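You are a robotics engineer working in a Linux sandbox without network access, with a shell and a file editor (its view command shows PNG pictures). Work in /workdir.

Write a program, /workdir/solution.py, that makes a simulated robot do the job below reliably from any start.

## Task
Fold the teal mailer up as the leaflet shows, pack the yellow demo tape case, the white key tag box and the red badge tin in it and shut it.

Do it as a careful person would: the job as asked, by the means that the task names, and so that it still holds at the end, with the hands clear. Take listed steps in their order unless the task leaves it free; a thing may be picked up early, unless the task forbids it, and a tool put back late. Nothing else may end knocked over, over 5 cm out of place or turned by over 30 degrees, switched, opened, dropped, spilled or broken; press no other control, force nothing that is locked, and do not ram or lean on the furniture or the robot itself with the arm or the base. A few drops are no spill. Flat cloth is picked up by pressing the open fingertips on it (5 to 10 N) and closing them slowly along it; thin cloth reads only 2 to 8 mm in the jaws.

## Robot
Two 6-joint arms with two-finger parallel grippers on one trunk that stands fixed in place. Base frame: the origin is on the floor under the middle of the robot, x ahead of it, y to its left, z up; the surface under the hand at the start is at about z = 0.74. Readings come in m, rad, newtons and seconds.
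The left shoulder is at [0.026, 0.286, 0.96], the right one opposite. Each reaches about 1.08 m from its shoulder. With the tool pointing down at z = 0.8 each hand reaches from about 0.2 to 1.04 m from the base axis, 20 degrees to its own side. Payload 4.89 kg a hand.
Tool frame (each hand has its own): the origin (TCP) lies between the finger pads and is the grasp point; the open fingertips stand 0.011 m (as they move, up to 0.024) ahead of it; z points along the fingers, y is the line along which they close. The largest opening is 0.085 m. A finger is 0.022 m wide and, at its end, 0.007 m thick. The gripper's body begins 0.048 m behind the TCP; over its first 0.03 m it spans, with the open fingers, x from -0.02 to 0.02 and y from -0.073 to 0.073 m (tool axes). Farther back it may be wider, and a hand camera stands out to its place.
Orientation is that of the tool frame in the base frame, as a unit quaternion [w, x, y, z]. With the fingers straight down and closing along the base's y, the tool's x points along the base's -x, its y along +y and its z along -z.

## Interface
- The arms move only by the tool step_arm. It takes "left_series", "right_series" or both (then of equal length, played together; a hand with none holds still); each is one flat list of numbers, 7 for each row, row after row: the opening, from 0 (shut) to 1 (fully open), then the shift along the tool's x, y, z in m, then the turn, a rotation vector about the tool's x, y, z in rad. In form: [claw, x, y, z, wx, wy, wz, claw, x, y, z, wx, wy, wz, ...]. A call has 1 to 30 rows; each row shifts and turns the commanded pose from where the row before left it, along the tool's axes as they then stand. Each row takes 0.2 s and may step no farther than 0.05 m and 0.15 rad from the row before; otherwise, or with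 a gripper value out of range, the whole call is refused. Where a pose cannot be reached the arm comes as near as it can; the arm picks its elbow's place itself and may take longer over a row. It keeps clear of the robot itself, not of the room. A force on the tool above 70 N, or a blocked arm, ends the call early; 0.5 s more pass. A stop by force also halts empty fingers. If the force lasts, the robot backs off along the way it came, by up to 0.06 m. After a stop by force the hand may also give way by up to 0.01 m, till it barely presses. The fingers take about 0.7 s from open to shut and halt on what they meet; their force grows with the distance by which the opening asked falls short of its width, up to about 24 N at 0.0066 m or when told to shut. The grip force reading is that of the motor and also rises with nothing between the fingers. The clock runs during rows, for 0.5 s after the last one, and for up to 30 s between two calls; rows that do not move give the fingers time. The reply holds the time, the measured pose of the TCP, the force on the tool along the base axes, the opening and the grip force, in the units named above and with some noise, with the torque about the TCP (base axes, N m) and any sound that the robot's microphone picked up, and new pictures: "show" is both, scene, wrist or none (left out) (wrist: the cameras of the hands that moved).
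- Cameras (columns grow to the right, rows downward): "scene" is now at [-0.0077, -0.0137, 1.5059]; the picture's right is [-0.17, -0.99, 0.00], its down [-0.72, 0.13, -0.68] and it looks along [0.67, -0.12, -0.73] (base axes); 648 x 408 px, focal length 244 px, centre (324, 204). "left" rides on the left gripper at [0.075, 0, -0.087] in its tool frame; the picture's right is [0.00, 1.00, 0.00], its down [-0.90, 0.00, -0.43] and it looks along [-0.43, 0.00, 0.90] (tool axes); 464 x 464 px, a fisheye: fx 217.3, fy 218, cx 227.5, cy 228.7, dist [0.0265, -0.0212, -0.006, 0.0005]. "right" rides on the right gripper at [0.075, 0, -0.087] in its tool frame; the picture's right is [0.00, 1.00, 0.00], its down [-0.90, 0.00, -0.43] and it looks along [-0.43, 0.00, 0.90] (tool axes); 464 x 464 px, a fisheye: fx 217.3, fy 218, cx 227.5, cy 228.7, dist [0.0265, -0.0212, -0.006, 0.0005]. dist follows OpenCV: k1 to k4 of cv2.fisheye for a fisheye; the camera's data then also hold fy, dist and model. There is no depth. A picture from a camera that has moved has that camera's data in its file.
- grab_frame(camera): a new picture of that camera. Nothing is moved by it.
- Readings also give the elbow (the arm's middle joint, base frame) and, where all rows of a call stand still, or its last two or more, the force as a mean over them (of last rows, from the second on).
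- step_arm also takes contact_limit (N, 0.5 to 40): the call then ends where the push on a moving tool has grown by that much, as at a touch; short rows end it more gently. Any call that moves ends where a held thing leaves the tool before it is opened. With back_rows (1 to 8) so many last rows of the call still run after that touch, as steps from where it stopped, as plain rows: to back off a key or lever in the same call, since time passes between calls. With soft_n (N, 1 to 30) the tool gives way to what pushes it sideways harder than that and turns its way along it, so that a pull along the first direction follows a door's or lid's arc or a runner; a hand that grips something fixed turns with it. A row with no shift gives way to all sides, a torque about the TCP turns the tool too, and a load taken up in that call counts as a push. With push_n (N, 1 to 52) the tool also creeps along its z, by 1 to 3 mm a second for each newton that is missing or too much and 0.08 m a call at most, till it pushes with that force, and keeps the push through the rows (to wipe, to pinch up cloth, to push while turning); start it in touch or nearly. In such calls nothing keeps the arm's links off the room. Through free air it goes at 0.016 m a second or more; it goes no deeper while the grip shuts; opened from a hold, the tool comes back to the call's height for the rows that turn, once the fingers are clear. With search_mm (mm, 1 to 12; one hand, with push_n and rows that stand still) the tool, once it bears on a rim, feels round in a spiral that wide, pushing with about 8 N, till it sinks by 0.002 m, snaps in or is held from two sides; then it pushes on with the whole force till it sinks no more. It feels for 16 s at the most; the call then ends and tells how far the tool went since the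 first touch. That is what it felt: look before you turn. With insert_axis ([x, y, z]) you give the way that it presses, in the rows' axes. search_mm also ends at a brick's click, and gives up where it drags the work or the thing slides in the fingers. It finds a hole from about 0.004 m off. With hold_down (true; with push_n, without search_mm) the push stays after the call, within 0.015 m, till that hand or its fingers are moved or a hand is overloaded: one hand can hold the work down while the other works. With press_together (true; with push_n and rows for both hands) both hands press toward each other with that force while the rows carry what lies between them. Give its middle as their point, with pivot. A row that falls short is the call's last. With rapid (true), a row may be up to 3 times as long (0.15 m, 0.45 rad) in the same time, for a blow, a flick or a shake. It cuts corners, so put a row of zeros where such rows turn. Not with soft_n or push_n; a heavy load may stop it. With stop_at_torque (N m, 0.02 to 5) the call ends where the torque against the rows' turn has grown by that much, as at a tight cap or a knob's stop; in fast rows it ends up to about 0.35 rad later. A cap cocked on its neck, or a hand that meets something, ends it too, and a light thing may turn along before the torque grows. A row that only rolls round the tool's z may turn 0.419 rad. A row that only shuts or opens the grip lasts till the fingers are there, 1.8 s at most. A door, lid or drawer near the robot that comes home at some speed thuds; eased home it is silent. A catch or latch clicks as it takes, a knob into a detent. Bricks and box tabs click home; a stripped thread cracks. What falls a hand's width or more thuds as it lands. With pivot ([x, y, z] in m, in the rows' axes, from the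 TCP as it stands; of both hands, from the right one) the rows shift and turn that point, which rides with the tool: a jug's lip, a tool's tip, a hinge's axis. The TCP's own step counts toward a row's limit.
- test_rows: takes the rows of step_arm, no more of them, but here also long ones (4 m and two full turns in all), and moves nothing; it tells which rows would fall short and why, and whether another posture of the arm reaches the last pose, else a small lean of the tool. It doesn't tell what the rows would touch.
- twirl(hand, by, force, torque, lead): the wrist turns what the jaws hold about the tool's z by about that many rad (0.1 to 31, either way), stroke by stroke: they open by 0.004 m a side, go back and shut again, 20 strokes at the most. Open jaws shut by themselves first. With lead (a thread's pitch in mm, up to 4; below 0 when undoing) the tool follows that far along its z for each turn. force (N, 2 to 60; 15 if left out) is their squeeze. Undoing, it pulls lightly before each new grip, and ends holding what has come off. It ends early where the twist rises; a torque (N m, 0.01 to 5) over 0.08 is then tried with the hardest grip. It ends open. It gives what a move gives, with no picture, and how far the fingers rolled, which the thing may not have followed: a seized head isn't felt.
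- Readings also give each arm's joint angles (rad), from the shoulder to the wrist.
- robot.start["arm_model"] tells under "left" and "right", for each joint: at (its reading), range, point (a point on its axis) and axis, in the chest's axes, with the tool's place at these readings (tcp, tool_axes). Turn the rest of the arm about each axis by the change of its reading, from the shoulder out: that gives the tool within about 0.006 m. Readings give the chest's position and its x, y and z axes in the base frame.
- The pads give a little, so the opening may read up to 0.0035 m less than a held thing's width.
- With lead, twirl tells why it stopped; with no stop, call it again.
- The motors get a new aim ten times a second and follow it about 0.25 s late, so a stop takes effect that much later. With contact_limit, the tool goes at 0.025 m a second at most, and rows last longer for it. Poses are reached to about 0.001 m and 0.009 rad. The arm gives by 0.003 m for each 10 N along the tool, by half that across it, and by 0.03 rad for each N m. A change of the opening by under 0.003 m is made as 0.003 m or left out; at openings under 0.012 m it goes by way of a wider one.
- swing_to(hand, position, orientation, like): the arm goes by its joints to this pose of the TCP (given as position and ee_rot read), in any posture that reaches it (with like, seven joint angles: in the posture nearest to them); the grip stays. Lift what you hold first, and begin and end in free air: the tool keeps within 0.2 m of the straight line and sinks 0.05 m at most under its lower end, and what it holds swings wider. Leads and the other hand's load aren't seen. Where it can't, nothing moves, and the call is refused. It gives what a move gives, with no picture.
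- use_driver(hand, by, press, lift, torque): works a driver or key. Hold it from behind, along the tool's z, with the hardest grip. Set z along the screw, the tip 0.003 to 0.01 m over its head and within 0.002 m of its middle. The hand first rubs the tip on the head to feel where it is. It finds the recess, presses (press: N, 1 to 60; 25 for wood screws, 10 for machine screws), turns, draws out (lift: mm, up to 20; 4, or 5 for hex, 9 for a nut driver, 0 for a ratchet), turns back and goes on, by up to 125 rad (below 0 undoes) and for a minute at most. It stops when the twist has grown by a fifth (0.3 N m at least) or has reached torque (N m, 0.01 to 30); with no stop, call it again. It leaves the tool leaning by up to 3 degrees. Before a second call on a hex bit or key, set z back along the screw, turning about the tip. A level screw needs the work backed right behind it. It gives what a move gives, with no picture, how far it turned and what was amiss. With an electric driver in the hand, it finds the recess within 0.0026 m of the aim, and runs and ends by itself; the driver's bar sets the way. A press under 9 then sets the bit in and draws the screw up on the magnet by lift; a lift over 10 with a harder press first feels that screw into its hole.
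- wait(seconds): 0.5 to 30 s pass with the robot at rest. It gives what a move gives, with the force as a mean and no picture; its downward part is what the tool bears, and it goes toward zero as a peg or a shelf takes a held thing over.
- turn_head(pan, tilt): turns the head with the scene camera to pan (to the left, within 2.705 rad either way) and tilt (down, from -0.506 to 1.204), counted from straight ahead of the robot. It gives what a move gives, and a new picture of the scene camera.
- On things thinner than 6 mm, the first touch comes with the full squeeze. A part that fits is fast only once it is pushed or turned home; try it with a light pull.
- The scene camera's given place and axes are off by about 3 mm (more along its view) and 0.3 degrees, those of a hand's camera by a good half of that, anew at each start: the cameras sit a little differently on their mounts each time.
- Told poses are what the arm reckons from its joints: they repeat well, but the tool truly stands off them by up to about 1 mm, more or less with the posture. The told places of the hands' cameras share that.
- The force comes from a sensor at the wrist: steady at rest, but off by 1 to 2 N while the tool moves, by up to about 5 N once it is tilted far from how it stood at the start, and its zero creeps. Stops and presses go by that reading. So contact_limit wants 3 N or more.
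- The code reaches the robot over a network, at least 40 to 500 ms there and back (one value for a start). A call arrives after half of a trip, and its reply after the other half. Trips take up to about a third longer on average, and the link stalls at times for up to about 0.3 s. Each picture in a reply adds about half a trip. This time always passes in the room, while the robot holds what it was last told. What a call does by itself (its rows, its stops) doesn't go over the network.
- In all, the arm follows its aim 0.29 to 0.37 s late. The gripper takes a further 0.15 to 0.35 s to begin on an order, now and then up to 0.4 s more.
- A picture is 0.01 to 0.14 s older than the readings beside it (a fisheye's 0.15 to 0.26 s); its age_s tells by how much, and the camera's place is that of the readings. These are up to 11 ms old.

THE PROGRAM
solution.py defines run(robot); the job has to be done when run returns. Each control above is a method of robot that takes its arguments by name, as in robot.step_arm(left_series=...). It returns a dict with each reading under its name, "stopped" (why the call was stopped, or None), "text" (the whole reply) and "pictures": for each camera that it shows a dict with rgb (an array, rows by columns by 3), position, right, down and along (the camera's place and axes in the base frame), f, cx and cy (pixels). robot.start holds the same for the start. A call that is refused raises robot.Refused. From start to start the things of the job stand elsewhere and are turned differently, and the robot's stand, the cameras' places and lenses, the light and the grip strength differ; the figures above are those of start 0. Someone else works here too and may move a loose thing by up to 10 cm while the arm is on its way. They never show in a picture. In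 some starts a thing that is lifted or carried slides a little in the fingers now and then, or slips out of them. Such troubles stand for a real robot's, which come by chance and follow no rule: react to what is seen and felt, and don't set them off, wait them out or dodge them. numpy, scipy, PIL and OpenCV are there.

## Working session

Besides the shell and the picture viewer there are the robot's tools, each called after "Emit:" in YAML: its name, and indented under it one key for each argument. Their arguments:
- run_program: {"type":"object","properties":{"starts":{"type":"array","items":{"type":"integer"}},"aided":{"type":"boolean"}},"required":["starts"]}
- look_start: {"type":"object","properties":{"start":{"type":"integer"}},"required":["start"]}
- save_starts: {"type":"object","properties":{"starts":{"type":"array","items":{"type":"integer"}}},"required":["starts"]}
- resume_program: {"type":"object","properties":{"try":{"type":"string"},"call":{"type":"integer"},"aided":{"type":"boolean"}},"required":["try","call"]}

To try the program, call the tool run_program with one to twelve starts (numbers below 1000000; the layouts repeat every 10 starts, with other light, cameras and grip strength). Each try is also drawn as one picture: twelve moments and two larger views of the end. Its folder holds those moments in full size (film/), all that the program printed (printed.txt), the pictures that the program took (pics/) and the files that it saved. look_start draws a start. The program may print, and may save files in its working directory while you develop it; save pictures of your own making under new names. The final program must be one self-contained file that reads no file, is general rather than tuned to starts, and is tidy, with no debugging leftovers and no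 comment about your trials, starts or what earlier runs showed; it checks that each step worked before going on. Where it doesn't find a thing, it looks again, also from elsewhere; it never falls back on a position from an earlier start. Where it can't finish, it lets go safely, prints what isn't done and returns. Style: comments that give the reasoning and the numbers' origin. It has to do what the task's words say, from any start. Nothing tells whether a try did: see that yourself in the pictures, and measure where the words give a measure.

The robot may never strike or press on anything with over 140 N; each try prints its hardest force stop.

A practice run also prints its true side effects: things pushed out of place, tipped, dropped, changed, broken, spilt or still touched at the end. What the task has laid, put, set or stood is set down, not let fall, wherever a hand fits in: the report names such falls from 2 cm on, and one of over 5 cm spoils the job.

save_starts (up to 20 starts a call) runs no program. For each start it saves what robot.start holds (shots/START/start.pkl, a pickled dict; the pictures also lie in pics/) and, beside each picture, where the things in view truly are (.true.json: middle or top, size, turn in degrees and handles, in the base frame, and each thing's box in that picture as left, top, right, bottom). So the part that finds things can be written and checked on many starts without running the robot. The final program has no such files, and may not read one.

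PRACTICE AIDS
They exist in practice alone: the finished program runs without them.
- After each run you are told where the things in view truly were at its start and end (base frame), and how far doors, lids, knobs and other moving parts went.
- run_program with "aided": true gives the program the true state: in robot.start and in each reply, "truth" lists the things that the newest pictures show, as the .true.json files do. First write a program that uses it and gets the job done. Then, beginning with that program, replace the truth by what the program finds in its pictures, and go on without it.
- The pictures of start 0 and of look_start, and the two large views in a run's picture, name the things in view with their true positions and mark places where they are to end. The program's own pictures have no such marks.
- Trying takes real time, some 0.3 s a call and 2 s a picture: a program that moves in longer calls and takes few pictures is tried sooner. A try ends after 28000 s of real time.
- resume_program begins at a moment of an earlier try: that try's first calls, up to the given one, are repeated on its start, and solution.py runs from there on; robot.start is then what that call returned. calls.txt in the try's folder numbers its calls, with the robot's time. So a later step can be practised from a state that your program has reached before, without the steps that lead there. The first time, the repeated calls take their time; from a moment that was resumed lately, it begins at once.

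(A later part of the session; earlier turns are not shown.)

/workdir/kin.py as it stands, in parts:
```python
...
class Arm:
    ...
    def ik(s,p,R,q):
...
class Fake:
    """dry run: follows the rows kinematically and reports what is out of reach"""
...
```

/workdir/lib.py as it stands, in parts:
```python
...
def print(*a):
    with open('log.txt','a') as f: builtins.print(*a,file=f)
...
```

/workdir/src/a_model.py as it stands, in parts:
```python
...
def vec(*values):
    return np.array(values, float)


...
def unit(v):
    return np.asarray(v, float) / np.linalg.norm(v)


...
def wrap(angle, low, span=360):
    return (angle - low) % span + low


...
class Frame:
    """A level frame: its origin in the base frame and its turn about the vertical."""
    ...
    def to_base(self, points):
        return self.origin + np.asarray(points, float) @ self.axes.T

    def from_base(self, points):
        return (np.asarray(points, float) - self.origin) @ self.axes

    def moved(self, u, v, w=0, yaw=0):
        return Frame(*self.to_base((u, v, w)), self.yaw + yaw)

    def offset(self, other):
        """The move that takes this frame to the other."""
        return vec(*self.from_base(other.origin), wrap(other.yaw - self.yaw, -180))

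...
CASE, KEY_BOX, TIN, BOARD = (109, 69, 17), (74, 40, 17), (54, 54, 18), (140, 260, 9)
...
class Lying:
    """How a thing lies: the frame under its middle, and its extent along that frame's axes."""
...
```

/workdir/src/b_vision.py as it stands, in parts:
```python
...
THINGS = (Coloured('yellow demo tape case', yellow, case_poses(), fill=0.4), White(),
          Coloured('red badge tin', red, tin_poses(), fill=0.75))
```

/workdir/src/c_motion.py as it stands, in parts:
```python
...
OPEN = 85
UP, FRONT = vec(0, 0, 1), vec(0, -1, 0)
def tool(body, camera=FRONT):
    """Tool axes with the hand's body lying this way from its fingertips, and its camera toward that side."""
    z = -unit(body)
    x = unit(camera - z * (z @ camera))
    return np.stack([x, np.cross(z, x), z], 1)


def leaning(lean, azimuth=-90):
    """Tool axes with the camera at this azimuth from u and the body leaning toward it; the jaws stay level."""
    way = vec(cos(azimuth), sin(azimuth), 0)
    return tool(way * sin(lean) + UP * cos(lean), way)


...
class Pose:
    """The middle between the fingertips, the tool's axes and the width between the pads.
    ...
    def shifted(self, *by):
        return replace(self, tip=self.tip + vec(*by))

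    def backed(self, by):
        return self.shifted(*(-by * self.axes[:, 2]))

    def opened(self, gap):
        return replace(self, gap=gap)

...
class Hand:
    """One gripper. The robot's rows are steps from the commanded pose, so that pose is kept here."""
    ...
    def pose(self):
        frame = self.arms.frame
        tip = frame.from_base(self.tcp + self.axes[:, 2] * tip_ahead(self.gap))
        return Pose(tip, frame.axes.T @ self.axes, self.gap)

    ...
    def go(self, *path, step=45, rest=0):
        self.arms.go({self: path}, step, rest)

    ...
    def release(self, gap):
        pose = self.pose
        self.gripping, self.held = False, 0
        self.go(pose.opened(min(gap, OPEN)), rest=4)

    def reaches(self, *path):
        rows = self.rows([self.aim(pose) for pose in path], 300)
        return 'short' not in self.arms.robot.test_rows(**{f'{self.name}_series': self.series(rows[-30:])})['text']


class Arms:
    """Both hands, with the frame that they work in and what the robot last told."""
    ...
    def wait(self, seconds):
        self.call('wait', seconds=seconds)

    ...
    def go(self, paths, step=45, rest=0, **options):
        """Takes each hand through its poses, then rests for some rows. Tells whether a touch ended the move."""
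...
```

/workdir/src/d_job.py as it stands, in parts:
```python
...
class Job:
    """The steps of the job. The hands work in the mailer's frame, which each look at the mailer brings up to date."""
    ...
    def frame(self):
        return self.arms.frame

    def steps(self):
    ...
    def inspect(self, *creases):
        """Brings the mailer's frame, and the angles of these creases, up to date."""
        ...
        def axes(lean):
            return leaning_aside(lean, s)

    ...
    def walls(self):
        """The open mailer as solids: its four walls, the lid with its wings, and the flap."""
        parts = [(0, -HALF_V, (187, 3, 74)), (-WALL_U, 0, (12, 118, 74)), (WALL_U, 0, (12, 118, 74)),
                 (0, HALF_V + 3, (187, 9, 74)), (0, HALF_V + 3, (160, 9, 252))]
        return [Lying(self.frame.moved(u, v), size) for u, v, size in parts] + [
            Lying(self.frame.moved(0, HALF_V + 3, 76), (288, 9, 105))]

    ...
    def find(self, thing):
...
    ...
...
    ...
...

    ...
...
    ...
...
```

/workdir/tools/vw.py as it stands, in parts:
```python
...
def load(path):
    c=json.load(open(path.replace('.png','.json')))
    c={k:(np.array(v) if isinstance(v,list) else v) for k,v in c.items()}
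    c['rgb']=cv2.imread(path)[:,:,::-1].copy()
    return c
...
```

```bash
        """Looks for a thing where it was last seen, then round the board and the mailer."""
        hand, board = self.left, self.board.frame
        places = [self.last_seen[thing].frame.origin] if thing in self.last_seen else []
        places += [board.origin, self.frame.origin, *(board.to_base((u, v, 0)) for u, v in (
            (100, -130), (100, 130), (-150, 0)))]
        hand.go(replace(hand.pose, tip=vec(*hand.pose.tip[:2], max(HIGH - 60, hand.pose.tip[2]))))
        for x, y, _ in places:
            area, views = Frame(x, y, self.level_under(vec(x, y, 0)), -90), []
            # One slanting view cannot tell a standing case from one that lies flat; a second from above can.
            for v in (-130, 0):
                hand.go(Pose(vec(0, min(v, 830 - x), HIGH), tool(UP), OPEN, area))
                views += self.arms.look(hand)
            certainty, lying = thing.search(views, area, (170, 170))
            if certainty > SURE:
                # Seen from the camera, the thing slides along the line of sight as its level is put right.
                sight = lying.frame.origin - views[-1].place
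                place = lying.frame.origin + sight * (self.level_under(lying.frame.origin) - area.origin[2]) / sight[2]
                self.last_seen[thing] = Lying(Frame(*place, lying.frame.yaw), lying.size)
                return views
        raise Trouble('it is not to be seen')

    def grasps(self, lying):
        """The ways to take a thing, each as the thing turned so that the jaws close along its u, and the pose.

        The jaws' links, 145 mm across when wide open, fit into the mailer only lengthwise. So the key box is taken
        by its length, which leaves the front of the mailer to the case."""
        length, width, height = lying.size
        if length == width:
            size, turns = lying.size, [self.frame.yaw - lying.frame.yaw + a for a in (0, -30, 30, -60, 60, -90)]
        elif length < OPEN - 8:
            size, turns = lying.size, (0, 180)
        else:
            size, turns = (width, length, height), (90, -90)
        # Leaning gives reach, and keeps the hand's body off the upright lid.
        for lean, angle in itertools.product((16, 28) if size[0] < 30 else (8,), turns):
            frame = lying.frame.moved(0, 0, 0, angle)
            if -112 < self.frame.offset(frame)[3] < 82:      # beyond this the wrist runs out of travel
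                yield Lying(frame, size), Pose(vec(0, 0, max(4, height - 20)), leaning(lean),
                                               min(OPEN, size[0] + 24), frame)

    @staticmethod
    def clearance(pose, solids):
        points = pose.frame.to_base(pose.hull())
        return min((solid.distance(points) for solid in solids), default=np.inf)

    def choose_grasp(self, thing):
        others = [lying for other, lying in self.last_seen.items() if other is not thing and other not in self.packed]
        solids, best = self.walls() + self.contents() + others, (-np.inf,)
        for held, grasp in self.grasps(self.last_seen[thing]):
            room = min(10, *(self.clearance(grasp.backed(by), solids) for by in (0, 50, 100)))
            if room > best[0] and self.left.reaches(grasp.backed(100), grasp):
                best = room, held, grasp
        if best[0] < 0:
            raise Trouble('the hand cannot get at it')
        return best[1:]

    def choose_spot(self, held, grasp):
        """Where to set a thing down, as an offset from the mailer's frame.

        The case stands along the front, short of where the flap comes down; the flat things are stacked behind it.
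        A case that has fallen flat goes in lengthwise, against the back wall."""
        width, length, height = held.size
        yaw, depth = (-90, width) if width < 30 else (0, length)
        wish = -27 if width < 30 else 22
        places = range(round(depth / 2) - 46, 54 - round(depth / 2)) or [5]
        for v in sorted(places, key=lambda v: abs(v - wish)):
            spot = Lying(self.frame.moved(0, v, CARD, yaw), held.size)
            under = max((other for other in self.contents() if spot.overlaps(other)), key=Lying.top, default=None)
            floor = under.top() - self.frame.origin[2] if under else CARD
            hand = replace(grasp, gap=width + 9, frame=self.frame.moved(0, v, floor, yaw))
            if (floor + height < LID_HINGE and (not under or under.covers(spot.frame.origin, -4))
                    and self.clearance(hand, self.contents()) > 2):
                return vec(0, v, floor, yaw)
        raise Trouble('there is no room for it in the mailer')

    def pack(self, thing):
        hand = self.left
        for _ in range(6):
            views = self.find(thing)
            if self.holds(lying := self.last_seen[thing]):
                self.packed[thing] = self.frame.offset(lying.frame), lying.size
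                return
            try:
                if (taken := self.pick_up(thing, views)) and self.put_in(thing, *taken):
                    return
            except Slipped:
                x, y, _ = self.frame.to_base(hand.pose.tip)
                self.last_seen[thing] = Lying(Frame(x, y, 0, 0), lying.size)
                hand.gripping = False
                hand.go(hand.pose.opened(0).backed(80))
        raise Trouble('it keeps getting away')

    def pick_up(self, thing, views):
        """Returns the thing as held and the grasp, or None if it was not there to be taken."""
        hand = self.left
        self.watch_mailer()
        _, grasp = self.choose_grasp(thing)
        near = grasp.backed(95 - grasp.tip[2] / 2)
        hand.go(near.shifted(0, 0, HIGH - 40 - near.tip[2]), near)
        certainty, lying = thing.refine(views + self.arms.look(hand), self.last_seen[thing])
        if certainty < SURE:
            return None
        self.last_seen[thing] = lying
        held, grasp = self.choose_grasp(thing)
        hand.go(grasp.backed(held.size[2] - grasp.tip[2] + 15), step=20)
        if hand.feel(grasp, 5, step=5):
            # Just short of the goal it is the support that was met; higher up, the thing itself.
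            short = held.frame.from_base(self.frame.to_base(hand.pose.tip))[2] - grasp.tip[2]
            hand.go(hand.pose.backed(3))
            if short > 8:
                hand.go(hand.pose.backed(80))
                return None
        if hand.grip(held.size[0]):
            return held, grasp
        hand.release(grasp.gap)
        hand.go(hand.pose.backed(80))
        return None

    def watch_mailer(self):
        """The idle right hand keeps track of the mailer, which nothing holds during packing."""
        if not any(self.mailer_in(self.watch_from(further)) for further in (0, 130)):
            raise Trouble('the mailer is not where or as it should be')

    def watch_from(self, further):
        self.right.go(self.lookout(self.right).backed(further))
        return self.arms.look(self.right)

    def put_in(self, thing, held, grasp):
        hand, offset = self.left, self.choose_spot(held, grasp)
        u, v, floor, yaw = offset

        def carrying(u, v, bottom):
            return replace(grasp, frame=self.frame.moved(u, v, bottom, yaw))

        # The way leads round the lid's left wing, with the thing 25 mm above the walls.
        hand.go(hand.pose.shifted(0, 0, 40), step=20)
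        lifted = hand.pose.shifted(0, 0, 60 - self.frame.offset(held.frame)[2])
        aside = min(-240, lifted.tip[0])
        hand.go(lifted, replace(lifted, tip=vec(aside, *lifted.tip[1:])), carrying(aside, -15, 100), step=30)
        self.watch_mailer()
        hand.go(carrying(u, min(v, 0) - 5 * (v > 0), 100), step=30)
        self.watch_mailer()
        hand.go(carrying(u, v - 4 * (v > 10), 88), step=12, rest=1)
        if not hand.feel(carrying(u, v, floor + 12), 5, step=5):
            hand.feel(carrying(u, v, floor - 8), 3)
        bottom = hand.pose.tip[2] - grasp.tip[2]
        if bottom + held.size[2] > LID_HINGE + 4:
            raise Trouble('it does not go down into the mailer')
        hand.release(held.size[0] + 9)
        hand.go(hand.pose.backed(100 - 0.6 * grasp.tip[2]), step=15)
        self.packed[thing] = offset, held.size
        return True

    # ---- the lid

    def fold_lid_panels(self):
        self.left.go(self.lookout(self.left).shifted(0, 0, 30))
        self.inspect()
        for hand in self.hands:
            holder = self.arms.other(hand)
            if hand.gripping:
                self.leave_wall(hand)
            self.take_side_wall(holder)
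            self.fold(f'{hand.name} wing', 88, 72, lambda: self.overbend_wing(hand))
        self.fold('flap', 40, 24, self.bend_flap)
        self.leave_wall(self.left)

    def overbend_wing(self, hand):
        s = hand.side
        crease, axes = Crease((82 * s, HALF_V, 118), (s, 0, 0), FRONT), leaning_aside(60, s)

        def at(angle, off=0):
            return crease.push(angle, 45, axes, off=off)

        behind = at(-5, 8)
        hand.go(Pose(vec(230 * s, 0, 150), axes), Pose(vec(210 * s, behind.tip[1], 140), axes), behind)
        hand.go(*map(at, (0, 15, 30)), step=6)
        hand.go(*map(at, (*range(45, 151, 15), 158)), step=8, rest=2)
        self.arms.wait(SET_TIME)
        hand.go(*map(at, range(143, 70, -15)), Pose(vec(150 * s, 10, 130), axes), step=10)

    @staticmethod
    def flap_crease(lid):
        return vec(0, HALF_V, LID_HINGE) + LID_DEPTH * slanted(lid)

    def bend_flap(self):
        """The flap is bent only so far that it rests at 40 degrees: its spring is what keeps the lid shut."""
        hand = self.right

        def at(angle, out=42, gap=38):
            return Pose(self.flap_crease(0) + out * slanted(angle) + (40, 0, 0), tool(slanted(angle), vec(1, 0, 0)), gap)

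        start = max(0, self.folds.get('flap', 0))
        hand.go(replace(at(0), tip=vec(200, -20, 290)), at(start, 105))
        hand.go(at(start), step=15)
        if hand.grip(CARD):
            hand.go(*map(at, np.linspace(start, 80, 17)), rest=1)
            self.arms.wait(5)
            hand.go(*map(at, range(75, 39, -5)))
            start = 40
        hand.release(30)
        hand.go(at(start, 100, 30), step=15)
        hand.go(replace(hand.pose, tip=vec(200, -30, 270)))

    def shut_lid(self):
        """Open jaws astride the corner of lid and flap hold the flap tucked in and swing the lid down.

        Their pushes on the two panels balance, so the mailer needs no holding."""
        hand, camera = self.right, vec(1, 0, 0)

        def astride(lid, flap, lean, slack=0):
            """The near finger on the flap, 45 mm from its crease, and the far finger `slack` off the lid."""
            jaws, on_lid, on_flap = outward(lean), outward(lid), outward(lid + flap)
            near = (self.flap_crease(lid) + 45 * slanted(lid + flap)
                    + on_flap * (CARD / 2 + 7.5 * max(0, jaws @ on_flap)))
            gap = min(70, ((self.flap_crease(lid) - near) @ on_lid + CARD / 2) / (jaws @ on_lid) + slack)
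            return Pose(near + jaws * gap / 2, tool(slanted(lean), camera), gap)

        def by_far_finger(place, lean, gap=78):
            return Pose(place - outward(lean) * gap / 2, tool(slanted(lean), camera), gap)

        start = astride(0, 40, 0, 14).shifted(0, 0, 25)
        hand.go(replace(start, tip=vec(200, -20, 290)), start.shifted(0, -20, 30), start)
        # The lid gives by some degrees as the flap is bent under it, far enough to pass inside the front wall.
        hand.go(*(astride(lid, flap, 0, 14) for lid, flap in ((2, 40), (5, 50), (7, 60), (8, 70), (8, 80), (8, 90),
                                                              (8, 100), (8, 108))),
                astride(9, 113, 0, 6), astride(10, 113, 0), step=6, rest=3)
        hand.go(*(astride(lid, 113, np.interp(lid, (25, 62), (0, 27))) for lid in range(14, 63, 3)), step=4, rest=1)
        # The flap's tip is now in the mailer: the near finger lets it go, and the far one takes the lid down.
        far = hand.pose.tip + outward(27) * hand.gap / 2
        hand.go(*(by_far_finger(far, 27, gap) for gap in np.linspace(hand.gap, 78, 6)), rest=2)
        hand.go(by_far_finger(vec(0, far[1] + 3, 77), 12), step=4, rest=2)
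        hand.go(hand.pose.shifted(0, 0, 70), step=12)
        self.folds['flap'] = 90
        self.fold('lid', 89, 84, self.press_lid)

    def press_lid(self):
        hand, on_lid = self.right, Pose(vec(0, -40, 92), tool(UP))
        hand.go(on_lid.shifted(0, 0, 55), on_lid)
        hand.feel(on_lid.shifted(0, 0, -24), 10)
        height = hand.pose.tip[2]
        self.arms.wait(SET_TIME)
        hand.go(on_lid, step=4)
        hand.go(on_lid.shifted(0, 0, 70))
        # The shut lid is felt at 75.5 mm; a wing or the flap caught on something would hold it higher.
        if height > 80:
            raise Trouble('something holds the lid up')

    def let_go(self):
        """Sets down what is carried, lets go of what is held and takes the hands clear."""
        for hand in self.hands:
            try:
                if hand.held > 12:
                    hand.feel(hand.pose.shifted(0, 0, -hand.pose.tip[2]), step=5)
                if hand.gripping:
                    hand.release(hand.gap + 15)
                hand.go(hand.pose.backed(70), step=15)
                hand.go(hand.pose.shifted(0, 0, max(0, HIGH - 60 - hand.pose.tip[2])))
            except Trouble as trouble:
                print(f'The {hand.name} hand stays where it is: {trouble}.')


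def run(robot):
    job = Job(robot)
    steps = job.steps()
    for number, (name, step) in enumerate(steps):
        try:
            step()
        except Trouble as trouble:
            print(f'Could not {name}: {trouble}.')
            print('Not done:', '; '.join(name for name, _ in steps[number:]))
            job.let_go()
            return
    print('The mailer is folded, packed and shut.')
EOF
python3 - <<'EOF'
p='/workdir/src/c_motion.py'; s=open(p).read()
s=s.replace('''def tip_ahead(gap):''','''def leaning_aside(lean, side):
    """Tool axes with the body leaning to the left (side -1) or right (1), and the camera toward the robot."""
    return tool((side * sin(lean), 0, cos(lean)))


def tip_ahead(gap):''')
s=s.replace('''        self.gap = min(self.opening(), OPEN)
''','''        joint = arms.reply['arm_model'][name]['point'][0]
        self.first_axis = 1000 * (arms.reply['chest position'] + vec(*joint) @ arms.reply['chest axes'])[:2]
        self.gap = min(self.opening(), OPEN)
''')
open(p,'w').write(s)
p='/workdir/src/a_model.py'; s=open(p).read()
s=s.replace('''    def distance(self, points):''','''    def top(self):
        return self.frame.origin[2] + self.size[2]

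    def overlaps(self, other):
        """Whether the two, seen from above, come within 3 mm of each other."""
        outline = densely(self.corners()[[0, 2, 6, 4]], 4)
        return self.covers(other.frame.origin) or any(other.covers(point, 3) for point in outline)

    def distance(self, points):''')
open(p,'w').write(s)
p='/workdir/src/d_job.py'; s=open(p).read()
s=s.replace("[s.corners()[:, 2].max() for s in supports if s.covers(point)]","[lying.top() for lying in supports if lying.covers(point)]")
open(p,'w').write(s)
p='/workdir/src/b_vision.py'; s=open(p).read()
s=s.replace('''    return {TIN: (np.array([(x, y, z) for x, y in ring for z in (height / 2, height)]),),
            (width, height, width): (np.array([(x, y, z + width / 2) for x, z in ring for y in (-4, 4)]),)}
''','''    return {TIN: (np.array([(x, y, z) for x, y in ring for z in (height / 2, height)]),)}
''')
open(p,'w').write(s)
EOF
cat > src/z_dev.py <<'EOF'


# ======================= DEV ONLY =======================
import time, builtins, traceback
np.set_printoptions(precision=1, suppress=True, linewidth=200)
def log(*a):
    with open('log.txt', 'a') as f: builtins.print(*a, file=f)
SHORT={'teal mailer ':'','right ':'R','left ':'L','front ':'F','back ':'B','outer wall':'out','inner wall':'in','wall top':'top','lid wing':'wing','tuck flap':'flap'}
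def short(n):
    for k, v in SHORT.items(): n = n.replace(k, v)
    return n
class Spy:
    def __init__(s, r):
        s.r, s.start, s.Refused, s.T, s.n, s.job = r, r.start, r.Refused, {}, 0, None
        s.take(r.start)
    def take(s, r):
        for t in r.get('truth') or []:
            o = s.T.get(t['name'])
            if o and 'now' not in t and np.linalg.norm(vec(*o['centre']) - t['centre']) > 0.012 and 'mailer ' not in t['name']:
                log('     ~ truth', t['name'], 1000 * vec(*o['centre']), '->', 1000 * vec(*t['centre']), t['yaw'], 'tilt', t.get('tilt'))
            s.T[t['name']] = t
    def __getattr__(s, k):
        def f(**kw):
            r = getattr(s.r, k)(**kw); s.n += 1; s.take(r)
            extra = ' ; '.join(l for l in r['text'].split('\n') if not l.startswith(('left_', 'right_', 'clock', 'chest', 'head pan', 'left joints allow', 'right joints allow')))
            extra = extra.replace('the force on the tool changed by as much as was asked', 'TOUCH')
            extra = re.sub(r'; the commanded pose.*', '', extra)
            if k == 'test_rows' and s.show_tests: log('#%d test_rows' % s.n, {a: b for a, b in r.items() if a != 'text'}, r['text'][:400]); s.show_tests -= 1
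            if k == 'step_arm' and s.job:
                o = []
                for h in s.job.hands:
                    if h.name + '_series' in kw:
                        q = r[h.name + '_ee_rot']; R = Rotation.from_quat([*q[1:], q[0]]).as_matrix(); g = 1000 * r[h.name + '_finger_gap']
                        tip = s.job.frame.from_base(1000 * vec(*r[h.name + '_position']) + R[:, 2] * tip_ahead(min(g, 85)))
                        o.append('%s %s F %s%s' % (h.name[0], tip, vec(*r[h.name + '_contact_force']) @ s.job.frame.axes, ' gap %.1f' % g if g > .5 else ''))
                log('#%d t%.0f' % (s.n, r['clock']), ' | '.join(o), extra[:130])
            elif 'heard' in extra: log('#%d' % s.n, k, extra[:100])
            return r
        return f
    show_tests = 2
def truth_frame(spy, name='teal mailer'):
    t = spy.T.get(name)
    return t and Frame(*(1000 * vec(*t['centre'][:2])), 740, t['yaw'])
def spy_on(job, spy):
    spy.job = job
    def err(f):
        t = truth_frame(spy)
        return t.offset(f) if t else vec(*f.origin, f.yaw)
    def wrapm(name, after):
        old = getattr(job, name)
        def new(*a, **k):
            t = time.process_time(); r = old(*a, **k); after(r, a, time.process_time() - t); return r
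        setattr(job, name, new)
    seen = {}
    g = globals(); old_match = g['mailer_match']
    def match(views, frame, folds):
        seen['m'] = old_match(views, frame, folds); seen['f'] = frame; seen['folds'] = folds; return seen['m']
    g['mailer_match'] = match
    def mail(tag):
        def after(r, a, dt):
            tr = {short(n): t['now'] for n, t in spy.T.items() if 'now' in t}
            names = {'back wall', *(a[1] if len(a) > 1 and tag == 'mailer' else ())}
            log('  V #%d' % spy.n, tag, r, 'match %.2f' % seen['m'], 'seen err', err(seen['f']), 'used', err(job.frame),
                ', '.join('%s %.0f/%s' % (short(n), seen['folds'][n], tr.get(short(n))) for n in names if n in seen['folds']), '%.1fs' % dt)
        return after
    wrapm('blank_in', mail('blank')); wrapm('blank_stayed', mail('stayed')); wrapm('mailer_in', mail('mailer'))
    def sv(r, a, dt):
        b = spy.T.get('order board')
        log('  V survey edge', job.edge.origin, job.edge.yaw, 'board', job.board.frame.origin, job.board.frame.yaw, 'true', b and 1000 * vec(*b['centre']), 'work', job.work_spot.origin)
    wrapm('survey', sv)
    for th in THINGS:
        for m in ('search', 'refine'):
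            def mk(th=th, m=m, old=getattr(th, m)):
                def new(views, *a):
                    depth[0] += 1; t0 = time.process_time(); q, l = old(views, *a); depth[0] -= 1
                    t = spy.T.get(th.name)
                    if not depth[0]:
                        e = np.r_[l.frame.origin + (0, 0, l.size[2] / 2) - 1000 * vec(*t['centre']), wrap(l.frame.yaw - t['yaw'], -90, 180) * ('tin' not in th.name)] if t else l.frame.origin
                        log('  V #%d' % spy.n, m, th.name, '%.2f' % q, 'err', e, l.size, 'tilt', t and t.get('tilt'), '%.1fs' % (time.process_time() - t0))
                    return q, l
                return new
            setattr(th, m, mk())
    def state(r, a, dt):
        f = truth_frame(spy)
        if f: log('  S', ', '.join('%s %.0f' % (short(n), t['now']) for n, t in sorted(spy.T.items()) if 'now' in t and abs(t['now']) > 2),
            [(n.split()[-1], f.from_base(1000 * vec(*t['centre'])).round().tolist(), round(t['yaw'] - f.yaw), t.get('tilt')) for n, t in spy.T.items() if any(n == x.name for x in THINGS) and 'right outer wall' in job.folds])
    for n in ('fold_end_walls', 'fold_ears', 'lock_side_wall', 'pack', 'fold_lid_panels', 'shut_lid'): wrapm(n, state)
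depth = [0]
real_run, RealJob = run, Job
def run(robot):
    spy = Spy(robot)
    class DevJob(RealJob):
        def __init__(s, r):
            RealJob.__init__(s, r); spy_on(s, spy)
        def steps(s):
            out = dev_steps(s, spy) or RealJob.steps(s)
            def mk(n, f):
                def g():
                    log('==', n)
                    try: f()
                    except Exception: log(traceback.format_exc()[-900:]); raise
                return g
            return [(n, mk(n, f)) for n, f in out]
    globals()['Job'] = DevJob
    real_run(spy)
def dev_steps(job, spy): return None
EOF
cat > build.sh <<'EOF'
#!/bin/bash
# build.sh            final file;  build.sh dev [tail.py]   with logging (and a dev_steps override)
cd /workdir; cat src/a_model.py src/b_vision.py src/c_motion.py src/d_job.py > solution.py
[ "$1" = dev ] && cat src/z_dev.py $2 >> solution.py
python3 -m py_compile solution.py && wc -l solution.py
EOF
chmod +x build.sh; ./build.sh dev; python3 -m pyflakes solution.py 2>&1 | head
```

```text
1559 solution.py
python3.13: No module named pyflakes
```

```bash
cd /workdir && cat > dry2.py <<'EOF'
"""kinematic dry run of src/*: vision and touch are stubbed"""
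import sys,os,traceback,inspect,json; sys.path.insert(0,'/workdir')
import kin
src=''.join(open(f'/workdir/src/{n}.py').read() for n in ('a_model','b_vision','c_motion','d_job'))
open('/tmp/dry_sol.py','w').write(src)
def one(start,shift={}):
    g={'__name__':'sol'}; exec(compile(src,'/tmp/dry_sol.py','exec'),g); globals().update({k:v for k,v in g.items() if not k.startswith('__')})
    r=kin.Fake(start); r.Refused=KeyError
    T={}
    for k in (start,start+10):
        for cn in ('scene','left','right'):
            for t in json.load(open(f'/workdir/shots/{k}/pics/000_{cn}.true.json'))['things']: T.setdefault(t['name'],t)
    def test_rows(**kw):
        (k,v),=kw.items(); h=k.split('_')[0]; p,R=r.pose[h]; q=r.q[h]
        for row in np.reshape(v,(-1,7)):
            p,R=p+R@row[1:4],R@Rotation.from_rotvec(row[4:]).as_matrix(); q,ok=r.arm[h].ik(p,R,q)
            if not ok: return {'text':'short'}
        return {'text':''}
    r.test_rows=test_rows
    m=T['teal mailer']; c=1000*vec(*T['order board']['centre']) if 'order board' in T else 1000*(vec(*T['red badge tin']['centre'])-[0.01,0,0])
    Arms.look=lambda s,*h:[type('V',(),{'place':x.tcp+x.axes@vec(75,0,-87)}) for x in h]
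    st={'blank':Frame(*(1000*vec(*m['centre'][:2])),740,m['yaw'])}
    def blank_in(s,v):
        if st['blank']: s.arms.frame=st['blank']; st['blank']=None
        return True
    Job.blank_in=blank_in; Job.blank_stayed=lambda s,*h:True
    def mailer_in(s,v,c=()): return True
    Job.mailer_in=mailer_in
    old_sw=Job.swing_blank
    def sw(s,beyond):
        old_sw(s,beyond); hook=vec(-155,72,0); way=s.frame.from_base(s.work_spot.to_base(hook))-hook
        way=unit(way)*min(1.3*beyond+20,np.linalg.norm(way)-30); a=-np.degrees((146*way[1]+15*way[0])/(140**2+146**2+15**2))
        s.arms.frame=s.frame.moved(*(hook+way),a).moved(*-hook)
    Job.swing_blank=sw
    g['find_table_edge']=lambda v,l:Frame(c[0]-200,v.place[1],740,-90)
    g['find_board']=lambda v,n:Lying(Frame(c[0],c[1],740,-90),BOARD)
    for th,size in zip(THINGS,((109,17,69),KEY_BOX,TIN)):
        t=T[th.name]; d=shift.get(th.name.split()[-1],(0,0,0))
        l=Lying(Frame(*(1000*vec(*t['centre'][:2])+d[:2]),749,t['yaw']+d[2]),size if len(d)<4 else d[3])
        th.search=th.refine=lambda *a,l=l:(1,l)
    def feel(s,pose,limit=4,step=2):
        f=inspect.stack()[1].function; low={'draw_blank':.6,'swing_blank':.6,'pin':4,'lock_side_wall':74,'press_lid':75.5}.get(f)
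        if low: pose=pose.shifted(0,0,low-pose.tip[2])
        s.go(pose); s.arms.clicks+=f=='lock_side_wall'; return bool(low)
    Hand.feel=feel
    old=Hand.opening; Hand.opening=lambda s:s.gap if getattr(s,'gripping',0) else old(s)
    try:
        job=Job(r)
        for n,f in job.steps(): f()
        job.let_go()
        return 'ok',r,job
    except (kin.Reach,Trouble) as e:
        return '\n  %s %s'%(e,[(f.name,f.lineno) for f in traceback.extract_tb(e.__traceback__) if 'dry_sol' in f.filename and f.name not in('go','call','<lambda>')]),r,job
if __name__=='__main__':
    for s in sys.argv[1:] or range(10):
        res,r,job=one(int(s)); print(s,res,r.n,len(r.hist),end='; ')
    print({k.name:v[0] for k,v in job.packed.items()})
EOF
python3 dry2.py
```

```text
0 ok 257 1770; 1 ok 262 1792; 2 ok 258 1797; 3 ok 258 1796; 4 ok 268 1808; 5 ok 257 1758; 6 ok 257 1763; 7 ok 257 1760; 8 ok 257 1770; 9 
  the hand cannot get at it [('pack', 1263), ('pick_up', 1276), ('choose_grasp', 1233)] 168 1237; {'yellow demo tape case': array([  0. , -27. ,   2.8, -90. ])}
```

```bash
cd /workdir && wc -l src/*.py && python3 - <<'EOF'
import dry2
res,r,job=dry2.one(9)
from dry2 import *
th=THINGS[1]
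print(job.frame.origin, job.frame.offset(job.last_seen[th].frame))
others=[l for o,l in job.last_seen.items() if o is not th and o not in job.packed]
for held,grasp in job.grasps(job.last_seen[th]):
    print(job.frame.offset(held.frame),[[round(job.clearance(grasp.backed(b),[s])) for s in job.walls()+others] for b in (0,50,100)], job.left.reaches(grasp.backed(100),grasp))
print(r.arm['left'].rg, r.q['left'])
EOF
```

```text
  169 src/a_model.py
  300 src/b_vision.py
  257 src/c_motion.py
  727 src/d_job.py
  106 src/z_dev.py
 1559 total
[ 685. -113.  740.] [-188.    5.    9. -118.]
[-188.    5.    9.   62.] [[16, 15, 168, 31, 39, -3, 44], [64, 47, 174, 50, 35, -4, 63], [95, 59, 192, 64, 31, -4, 104]] True
[[-2.96706  2.96706]
 [-1.65806  1.95477]
 [ 0.03491  2.86234]
 [-1.15192  4.76475]
 [-2.96706  2.96706]
 [-3.05433  3.05433]] [0.31334895 0.53339632 1.14910191 1.68257879 1.57081744 0.31339873]
```

```bash
cd /workdir && python3 - <<'EOF'
p='/workdir/src/d_job.py'; s=open(p).read()
s=s.replace('''        # Leaning gives reach, and keeps the hand's body off the upright lid.
        for lean, angle in itertools.product((16, 28) if size[0] < 30 else (8,), turns):
            frame = lying.frame.moved(0, 0, 0, angle)
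            if -112 < self.frame.offset(frame)[3] < 82:      # beyond this the wrist runs out of travel
                yield Lying(frame, size), Pose(vec(0, 0, max(4, height - 20)), leaning(lean),
                                               min(OPEN, size[0] + 24), frame)
''','''        # Leaning gives reach, and keeps the hand's body off the upright lid.
        for lean, yaw in itertools.product((16, 28) if size[0] < 30 else (8,), sorted(wrap(yaws, -180), key=abs)):
            if -150 < yaw < 85:     # from beyond these the wrist's travel would not last to the mailer
                frame = Frame(*lying.frame.origin, self.frame.yaw + yaw)
                yield Lying(frame, size), Pose(vec(0, 0, max(4, height - 20)), leaning(lean),
                                               min(OPEN, size[0] + 24), frame)
''')
s=s.replace('''        length, width, height = lying.size
        if length == width:
            size, turns = lying.size, [self.frame.yaw - lying.frame.yaw + a for a in (0, -30, 30, -60, 60, -90)]
        elif length < OPEN - 8:
            size, turns = lying.size, (0, 180)
        else:
            size, turns = (width, length, height), (90, -90)
''','''        (length, width, height), turned = lying.size, self.frame.offset(lying.frame)[3]
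        if length == width:
            size, yaws = lying.size, np.arange(-120, 90, 30)
        elif length < OPEN - 8:
            size, yaws = lying.size, turned + vec(0, 180)
        else:
            size, yaws = (width, length, height), turned + vec(90, -90)
''')
open(p,'w').write(s)
EOF
python3 dry2.py
cat > tail_survey.py <<'EOF'
def dev_steps(job, spy):
    def far():
        job.left.reaches(Pose(vec(0, 900, 100), tool(UP)))
    def carry(thing):
        hand = job.left
        for _ in range(4):
            views = job.find(thing)
            try:
                taken = job.pick_up(thing, views)
                if not taken: continue
                held, grasp = taken
                spot = {0: (0, -27, -90), 1: (-45, 60, 0), 2: (45, 130, 0)}[THINGS.index(thing)]
                c = lambda u, v, b: replace(grasp, frame=job.frame.moved(u, v, b, spot[2]))
                hand.go(hand.pose.shifted(0, 0, 40), step=20)
                lifted = hand.pose.shifted(0, 0, 51)
                hand.go(lifted, replace(lifted, tip=vec(-240, *lifted.tip[1:])), c(-240, -15, 100), step=30)
                job.arms.wait(1.5)
                hand.go(c(*spot[:2], 100), step=30); job.arms.wait(1.5)
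                hand.feel(c(*spot[:2], 14), 5, step=5) or hand.feel(c(*spot[:2], -5), 3)
                hand.release(held.size[0] + 9); hand.go(hand.pose.backed(80), step=15)
                job.last_seen.pop(thing)
                return
            except Slipped:
                x, y, _ = job.frame.to_base(hand.pose.tip); job.last_seen[thing] = Lying(Frame(x, y, 0, 0), (1, 1, 1))
                hand.gripping = False; hand.go(hand.pose.opened(0).backed(80))
    job.walls = lambda: []
    job.watch_mailer = lambda: None
    def away():
        job.inspect(); job.right.go(Pose(vec(330, 0, 250), tool(UP)))
    return [('survey', job.survey), ('far', far), ('place', job.place_blank), ('insp', away)] + [(t.name, lambda t=t: carry(t)) for t in THINGS]
EOF
./build.sh dev tail_survey.py
```

```text
0 ok 257 1770; 1 ok 262 1792; 2 ok 258 1797; 3 ok 258 1796; 4 ok 268 1808; 5 ok 257 1758; 6 ok 257 1763; 7 ok 257 1760; 8 ok 257 1770; 9 
  the hand cannot get at it [('pack', 1263), ('pick_up', 1276), ('choose_grasp', 1233)] 168 1237; {'yellow demo tape case': array([  0. , -27. ,   2.8, -90. ])}
1589 solution.py
```

Emit:
run_program:
  starts: [1,2,9]
  aided: true

```text
start 1: the program crashed; ended at 3 s after 1 calls; force stops 0; side effects: none; picture: runs/039_start1/film.png
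truly, at the start (base frame, m): teal mailer middle [0.788, -0.257, 0.741], turned -115.0 degrees; yellow demo tape case middle [0.89, 0.075, 0.783], turned -90.0 degrees; teal mailer inside top [0.792, -0.258, 0.743], turned -115.0 degrees; white key tag box middle [0.707, 0.029, 0.757], turned 59.0 degrees; red badge tin middle [0.81, 0.075, 0.758], turned -90.0 degrees; teal mailer right inner wall middle [0.702, -0.444, 0.741], turned to 0.0 degrees (shut 90.0, open 0.0); teal mailer right wall top middle [0.718, -0.41, 0.741], turned to 0.0 degrees (shut 90.0, open 0.0); teal mailer right front ear middle [0.655, -0.324, 0.741], turned to -0.0 degrees (shut 90.0, open 0.0); teal mailer right outer wall middle [0.734, -0.374, 0.741], turned to -0.0 degrees (shut 90.0, open 0.0); teal mailer right back ear middle [0.824, -0.401, 0.741], turned to 0.0 degrees (shut 90.0, open 0.0); teal mailer front wall middle [0.702, -0.218, 0.741], turned to 0.0 degrees (shut 90.0, open 0.0); order board middle [0.8, 0.075, 0.744], turned -90.0 degrees; teal mailer back wall middle [0.874, -0.296, 0.741], turned to -0.0 degrees (shut 90.0, open 0.0); teal mailer right lid wing middle [0.914, -0.433, 0.741], turned to 0.0 degrees (shut 90.0, open 0.0); teal mailer left front ear middle [0.752, -0.112, 0.741], turned to -0.0 degrees (shut 90.0, open 0.0)
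truly, at the end (base frame, m): teal mailer middle [0.788, -0.257, 0.741], turned -115.0 degrees; yellow demo tape case middle [0.89, 0.075, 0.783], turned -90.0 degrees; teal mailer inside top [0.792, -0.258, 0.743], turned -115.0 degrees; white key tag box middle [0.707, 0.029, 0.757], turned 59.0 degrees; red badge tin middle [0.81, 0.075, 0.758], turned -90.0 degrees; teal mailer front wall middle [0.702, -0.218, 0.741], turned to 0.0 degrees (shut 90.0, open 0.0); teal mailer left front ear middle [0.752, -0.112, 0.741], turned to -0.0 degrees (shut 90.0, open 0.0); teal mailer left outer wall middle [0.842, -0.139, 0.741], turned to -0.0 degrees (shut 90.0, open 0.0); order board middle [0.8, 0.075, 0.744], turned -90.0 degrees; teal mailer left wall top middle [0.858, -0.104, 0.741], turned to 0.0 degrees (shut 90.0, open 0.0); yellow patch plug middle [0.912, 0.178, 0.754], turned -90.0 degrees; green patch plug middle [0.912, 0.218, 0.754], turned -90.0 degrees; red patch plug middle [0.912, 0.258, 0.754], turned -90.0 degrees; teal mailer left inner wall middle [0.874, -0.069, 0.741], turned to 0.0 degrees (shut 90.0, open 0.0); teal mailer back wall middle [0.874, -0.296, 0.741], turned to -0.0 degrees (shut 90.0, open 0.0); teal mailer right front ear middle [0.655, -0.324, 0.741], turned to -0.0 degrees (shut 90.0, open 0.0)
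truly, parts that move: teal mailer right inner wall turns from 90 (shut) to 0 (open) degrees: 0 at the start, 0 to 0 on the way, 0 at the end; teal mailer right wall top turns from 90 (shut) to 0 (open) degrees: 0 at the start, 0 to 0 on the way, 0 at the end; teal mailer right front ear turns from 90 (shut) to 0 (open) degrees: -0 at the start, -0 to -0 on the way, -0 at the end; teal mailer right outer wall turns from 90 (shut) to 0 (open) degrees: -0 at the start, -0 to -0 on the way, -0 at the end; teal mailer right back ear turns from 90 (shut) to 0 (open) degrees: 0 at the start, 0 to 0 on the way, 0 at the end; teal mailer front wall turns from 90 (shut) to 0 (open) degrees: 0 at the start, 0 to 0 on the way, 0 at the end; teal mailer back wall turns from 90 (shut) to 0 (open) degrees: -0 at the start, -0 to -0 on the way, -0 at the end; teal mailer right lid wing turns from 90 (shut) to 0 (open) degrees: 0 at the start, 0 to 0 on the way, 0 at the end
Traceback (most recent call last):
  File "solution.py", line 1558, in run
    real_run(spy)
    ~~~~~~~~^^^^^
  File "solution.py", line 1447, in run
    step()
    ~~~~^^
  File "solution.py", line 1553, in g
    try: f()
         ~^^
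  File "solution.py", line 1505, in new
    t = time.process_time(); r = old(*a, **k); after(r, a, time.process_time() - t); return r
                                 ~~~^^^^^^^^^
  File "solution.py", line 793, in survey
    for views in self.overviews():
                 ~~~~~~~~~~~~~~^^
  File "solution.py", line 777, in overviews
    self.arms.go({hand: [Pose(vec(180 * hand.side, 0, HIGH), tool(UP), OPEN, place)] for hand in self.hands})
    ~~~~~~~~~~~~^^^^^^^^^^^^^^^^^^^^^^^^^^^^^^^^^^^^^^^^^^^^^^^^^^^^^^^^^^^^^^^^^^^^^^^^^^^^^^^^^^^^^^^^^^^^^
  File "solution.py", line 683, in go
    self.call('step_arm', **{f'{hand.name}_series': hand.series(rows[:30]) for hand, rows in plans.items()},
    ~~~~~~~~~^^^^^^^^^^^^^^^^^^^^^^^^^^^^^^^^^^^^^^^^^^^^^^^^^^^^^^^^^^^^^^^^^^^^^^^^^^^^^^^^^^^^^^^^^^^^^^^
  File "solution.py", line 663, in call
    self.reply = getattr(self.robot, control)(**arguments)
                 ~~~~~~~~~~~~~~~~~~~~~~~~~~~~^^^^^^^^^^^^^
  File "solution.py", line 1477, in f
    r = getattr(s.r, k)(**kw); s.n += 1; s.take(r)
                                         ~~~~~~^^^
  File "solution.py", line 1472, in take
    if o and 'now' not in t and np.linalg.norm(vec(*o['centre']) - t['centre']) > 0.012 and 'mailer ' not in t['name']:
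                                                    ~^^^^^^^^^^
KeyError: 'centre'

start 2: the program crashed; ended at 2 s after 1 calls; force stops 0; side effects: none; picture: runs/039_start2/film.png
truly, at the start (base frame, m): teal mailer middle [0.652, -0.195, 0.741], turned -114.0 degrees; yellow demo tape case middle [0.74, 0.125, 0.783], turned -90.0 degrees; teal mailer inside top [0.655, -0.197, 0.743], turned -114.0 degrees; white key tag box middle [0.556, 0.08, 0.757], turned 178.0 degrees; red badge tin middle [0.66, 0.125, 0.758], turned -90.0 degrees; teal mailer right back ear middle [0.689, -0.34, 0.741], turned to 0.0 degrees (shut 90.0, open 0.0); teal mailer right outer wall middle [0.599, -0.313, 0.741], turned to -0.0 degrees (shut 90.0, open 0.0); teal mailer right wall top middle [0.583, -0.348, 0.741], turned to 0.0 degrees (shut 90.0, open 0.0); teal mailer right inner wall middle [0.567, -0.383, 0.741], turned to 0.0 degrees (shut 90.0, open 0.0); teal mailer back wall middle [0.738, -0.234, 0.741], turned to -0.0 degrees (shut 90.0, open 0.0); teal mailer right lid wing middle [0.778, -0.371, 0.741], turned to 0.0 degrees (shut 90.0, open 0.0); teal mailer right front ear middle [0.519, -0.263, 0.741], turned to -0.0 degrees (shut 90.0, open 0.0); order board middle [0.65, 0.125, 0.744], turned -90.0 degrees; teal mailer lid middle [0.823, -0.272, 0.741], turned to -0.0 degrees (shut 90.0, open 0.0); teal mailer front wall middle [0.566, -0.157, 0.741], turned to 0.0 degrees (shut 90.0, open 0.0); teal mailer left back ear middle [0.784, -0.127, 0.741], turned to 0.0 degrees (shut 90.0, open 0.0)
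truly, at the end (base frame, m): teal mailer middle [0.652, -0.195, 0.741], turned -114.0 degrees; yellow demo tape case middle [0.74, 0.125, 0.783], turned -90.0 degrees; teal mailer inside top [0.655, -0.197, 0.743], turned -114.0 degrees; white key tag box middle [0.556, 0.08, 0.757], turned 178.0 degrees; red badge tin middle [0.66, 0.125, 0.758], turned -90.0 degrees; yellow patch plug middle [0.762, 0.228, 0.754], turned -90.0 degrees; green patch plug middle [0.762, 0.268, 0.754], turned -90.0 degrees; teal mailer back wall middle [0.738, -0.234, 0.741], turned to -0.0 degrees (shut 90.0, open 0.0); teal mailer left back ear middle [0.784, -0.127, 0.741], turned to 0.0 degrees (shut 90.0, open 0.0); red patch plug middle [0.762, 0.308, 0.754], turned -90.0 degrees; order board middle [0.65, 0.125, 0.744], turned -90.0 degrees; teal mailer left outer wall middle [0.705, -0.078, 0.741], turned to -0.0 degrees (shut 90.0, open 0.0); teal mailer lid middle [0.823, -0.272, 0.741], turned to -0.0 degrees (shut 90.0, open 0.0); teal mailer left lid wing middle [0.867, -0.173, 0.741], turned to 0.0 degrees (shut 90.0, open 0.0); yellow patch lead middle [0.895, 0.228, 0.752]; teal mailer left wall top middle [0.72, -0.042, 0.741], turned to 0.0 degrees (shut 90.0, open 0.0)
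truly, parts that move: teal mailer right back ear turns from 90 (shut) to 0 (open) degrees: 0 at the start, 0 to 0 on the way, 0 at the end; teal mailer right outer wall turns from 90 (shut) to 0 (open) degrees: -0 at the start, -0 to -0 on the way, -0 at the end; teal mailer right wall top turns from 90 (shut) to 0 (open) degrees: 0 at the start, 0 to 0 on the way, 0 at the end; teal mailer right inner wall turns from 90 (shut) to 0 (open) degrees: 0 at the start, 0 to 0 on the way, 0 at the end; teal mailer back wall turns from 90 (shut) to 0 (open) degrees: -0 at the start, -0 to -0 on the way, -0 at the end; teal mailer right lid wing turns from 90 (shut) to 0 (open) degrees: 0 at the start, 0 to 0 on the way, 0 at the end; teal mailer right front ear turns from 90 (shut) to 0 (open) degrees: -0 at the start, -0 to -0 on the way, -0 at the end; teal mailer lid turns from 90 (shut) to 0 (open) degrees: -0 at the start, -0 to -0 on the way, -0 at the end
Traceback (most recent call last):
  File "solution.py", line 1558, in run
    real_run(spy)
    ~~~~~~~~^^^^^
  File "solution.py", line 1447, in run
    step()
    ~~~~^^
  File "solution.py", line 1553, in g
    try: f()
         ~^^
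  File "solution.py", line 1505, in new
    t = time.process_time(); r = old(*a, **k); after(r, a, time.process_time() - t); return r
                                 ~~~^^^^^^^^^
  File "solution.py", line 793, in survey
    for views in self.overviews():
                 ~~~~~~~~~~~~~~^^
  File "solution.py", line 777, in overviews
    self.arms.go({hand: [Pose(vec(180 * hand.side, 0, HIGH), tool(UP), OPEN, place)] for hand in self.hands})
    ~~~~~~~~~~~~^^^^^^^^^^^^^^^^^^^^^^^^^^^^^^^^^^^^^^^^^^^^^^^^^^^^^^^^^^^^^^^^^^^^^^^^^^^^^^^^^^^^^^^^^^^^^
  File "solution.py", line 683, in go
    self.call('step_arm', **{f'{hand.name}_series': hand.series(rows[:30]) for hand, rows in plans.items()},
    ~~~~~~~~~^^^^^^^^^^^^^^^^^^^^^^^^^^^^^^^^^^^^^^^^^^^^^^^^^^^^^^^^^^^^^^^^^^^^^^^^^^^^^^^^^^^^^^^^^^^^^^^
  File "solution.py", line 663, in call
    self.reply = getattr(self.robot, control)(**arguments)
                 ~~~~~~~~~~~~~~~~~~~~~~~~~~~~^^^^^^^^^^^^^
  File "solution.py", line 1477, in f
    r = getattr(s.r, k)(**kw); s.n += 1; s.take(r)
                                         ~~~~~~^^^
  File "solution.py", line 1472, in take
    if o and 'now' not in t and np.linalg.norm(vec(*o['centre']) - t['centre']) > 0.012 and 'mailer ' not in t['name']:
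                                                    ~^^^^^^^^^^
KeyError: 'centre'

start 9: the program crashed; ended at 2 s after 1 calls; force stops 0; side effects: none; picture: runs/039_start9/film.png
truly, at the start (base frame, m): teal mailer middle [0.707, -0.2, 0.741], turned -78.0 degrees; yellow demo tape case middle [0.875, 0.123, 0.783], turned -89.0 degrees; teal mailer inside top [0.711, -0.199, 0.743], turned -78.0 degrees; white key tag box middle [0.69, 0.075, 0.757], turned 152.0 degrees; red badge tin middle [0.795, 0.121, 0.758], turned -89.0 degrees; teal mailer right front ear middle [0.639, -0.333, 0.741], turned to -0.0 degrees (shut 90.0, open 0.0); teal mailer front wall middle [0.615, -0.219, 0.741], turned to -0.0 degrees (shut 90.0, open 0.0); teal mailer right outer wall middle [0.733, -0.326, 0.741], turned to -0.0 degrees (shut 90.0, open 0.0); teal mailer right wall top middle [0.74, -0.364, 0.741], turned to 0.0 degrees (shut 90.0, open 0.0); teal mailer right inner wall middle [0.748, -0.402, 0.741], turned to 0.0 degrees (shut 90.0, open 0.0); teal mailer right back ear middle [0.821, -0.295, 0.741], turned to 0.0 degrees (shut 90.0, open 0.0); teal mailer left front ear middle [0.592, -0.104, 0.741], turned to -0.0 degrees (shut 90.0, open 0.0); teal mailer back wall middle [0.8, -0.181, 0.741], turned to -0.0 degrees (shut 90.0, open 0.0); teal mailer left outer wall middle [0.681, -0.074, 0.741], turned to -0.0 degrees (shut 90.0, open 0.0); teal mailer left inner wall middle [0.666, 0.002, 0.741], turned to 0.0 degrees (shut 90.0, open 0.0); teal mailer left wall top middle [0.673, -0.035, 0.741], turned to 0.0 degrees (shut 90.0, open 0.0)
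truly, at the end (base frame, m): teal mailer middle [0.707, -0.2, 0.741], turned -78.0 degrees; yellow demo tape case middle [0.875, 0.123, 0.783], turned -89.0 degrees; teal mailer inside top [0.711, -0.199, 0.743], turned -78.0 degrees; white key tag box middle [0.69, 0.075, 0.757], turned 152.0 degrees; red badge tin middle [0.795, 0.121, 0.758], turned -89.0 degrees; teal mailer back wall middle [0.8, -0.181, 0.741], turned to -0.0 degrees (shut 90.0, open 0.0); order board middle [0.785, 0.121, 0.744], turned -89.0 degrees; teal mailer left back ear middle [0.775, -0.067, 0.741], turned to 0.0 degrees (shut 90.0, open 0.0); teal mailer left outer wall middle [0.681, -0.074, 0.741], turned to -0.0 degrees (shut 90.0, open 0.0); teal mailer right back ear middle [0.821, -0.295, 0.741], turned to 0.0 degrees (shut 90.0, open 0.0); teal mailer front wall middle [0.615, -0.219, 0.741], turned to -0.0 degrees (shut 90.0, open 0.0); teal mailer lid middle [0.891, -0.163, 0.741], turned to -0.0 degrees (shut 90.0, open 0.0); teal mailer right outer wall middle [0.733, -0.326, 0.741], turned to -0.0 degrees (shut 90.0, open 0.0); green patch plug middle [0.912, 0.268, 0.754], turned -90.0 degrees; teal mailer left wall top middle [0.673, -0.035, 0.741], turned to 0.0 degrees (shut 90.0, open 0.0); teal mailer left lid wing middle [0.869, -0.056, 0.741], turned to 0.0 degrees (shut 90.0, open 0.0)
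truly, parts that move: teal mailer right front ear turns from 90 (shut) to 0 (open) degrees: -0 at the start, -0 to -0 on the way, -0 at the end; teal mailer front wall turns from 90 (shut) to 0 (open) degrees: -0 at the start, -0 to -0 on the way, -0 at the end; teal mailer right outer wall turns from 90 (shut) to 0 (open) degrees: -0 at the start, -0 to -0 on the way, -0 at the end; teal mailer right wall top turns from 90 (shut) to 0 (open) degrees: 0 at the start, 0 to 0 on the way, 0 at the end; teal mailer right inner wall turns from 90 (shut) to 0 (open) degrees: 0 at the start, 0 to 0 on the way, 0 at the end; teal mailer right back ear turns from 90 (shut) to 0 (open) degrees: 0 at the start, 0 to 0 on the way, 0 at the end; teal mailer left front ear turns from 90 (shut) to 0 (open) degrees: -0 at the start, -0 to -0 on the way, -0 at the end; teal mailer back wall turns from 90 (shut) to 0 (open) degrees: -0 at the start, -0 to -0 on the way, -0 at the end
Traceback (most recent call last):
  File "solution.py", line 1558, in run
    real_run(spy)
    ~~~~~~~~^^^^^
  File "solution.py", line 1447, in run
    step()
    ~~~~^^
  File "solution.py", line 1553, in g
    try: f()
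         ~^^
  File "solution.py", line 1505, in new
    t = time.process_time(); r = old(*a, **k); after(r, a, time.process_time() - t); return r
                                 ~~~^^^^^^^^^
  File "solution.py", line 793, in survey
    for views in self.overviews():
                 ~~~~~~~~~~~~~~^^
  File "solution.py", line 777, in overviews
    self.arms.go({hand: [Pose(vec(180 * hand.side, 0, HIGH), tool(UP), OPEN, place)] for hand in self.hands})
    ~~~~~~~~~~~~^^^^^^^^^^^^^^^^^^^^^^^^^^^^^^^^^^^^^^^^^^^^^^^^^^^^^^^^^^^^^^^^^^^^^^^^^^^^^^^^^^^^^^^^^^^^^
  File "solution.py", line 683, in go
    self.call('step_arm', **{f'{hand.name}_series': hand.series(rows[:30]) for hand, rows in plans.items()},
    ~~~~~~~~~^^^^^^^^^^^^^^^^^^^^^^^^^^^^^^^^^^^^^^^^^^^^^^^^^^^^^^^^^^^^^^^^^^^^^^^^^^^^^^^^^^^^^^^^^^^^^^^
  File "solution.py", line 663, in call
    self.reply = getattr(self.robot, control)(**arguments)
                 ~~~~~~~~~~~~~~~~~~~~~~~~~~~~^^^^^^^^^^^^^
  File "solution.py", line 1477, in f
    r = getattr(s.r, k)(**kw); s.n += 1; s.take(r)
                                         ~~~~~~^^^
  File "solution.py", line 1472, in take
    if o and 'now' not in t and np.linalg.norm(vec(*o['centre']) - t['centre']) > 0.012 and 'mailer ' not in t['name']:
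                                                    ~^^^^^^^^^^
KeyError: 'centre'
```

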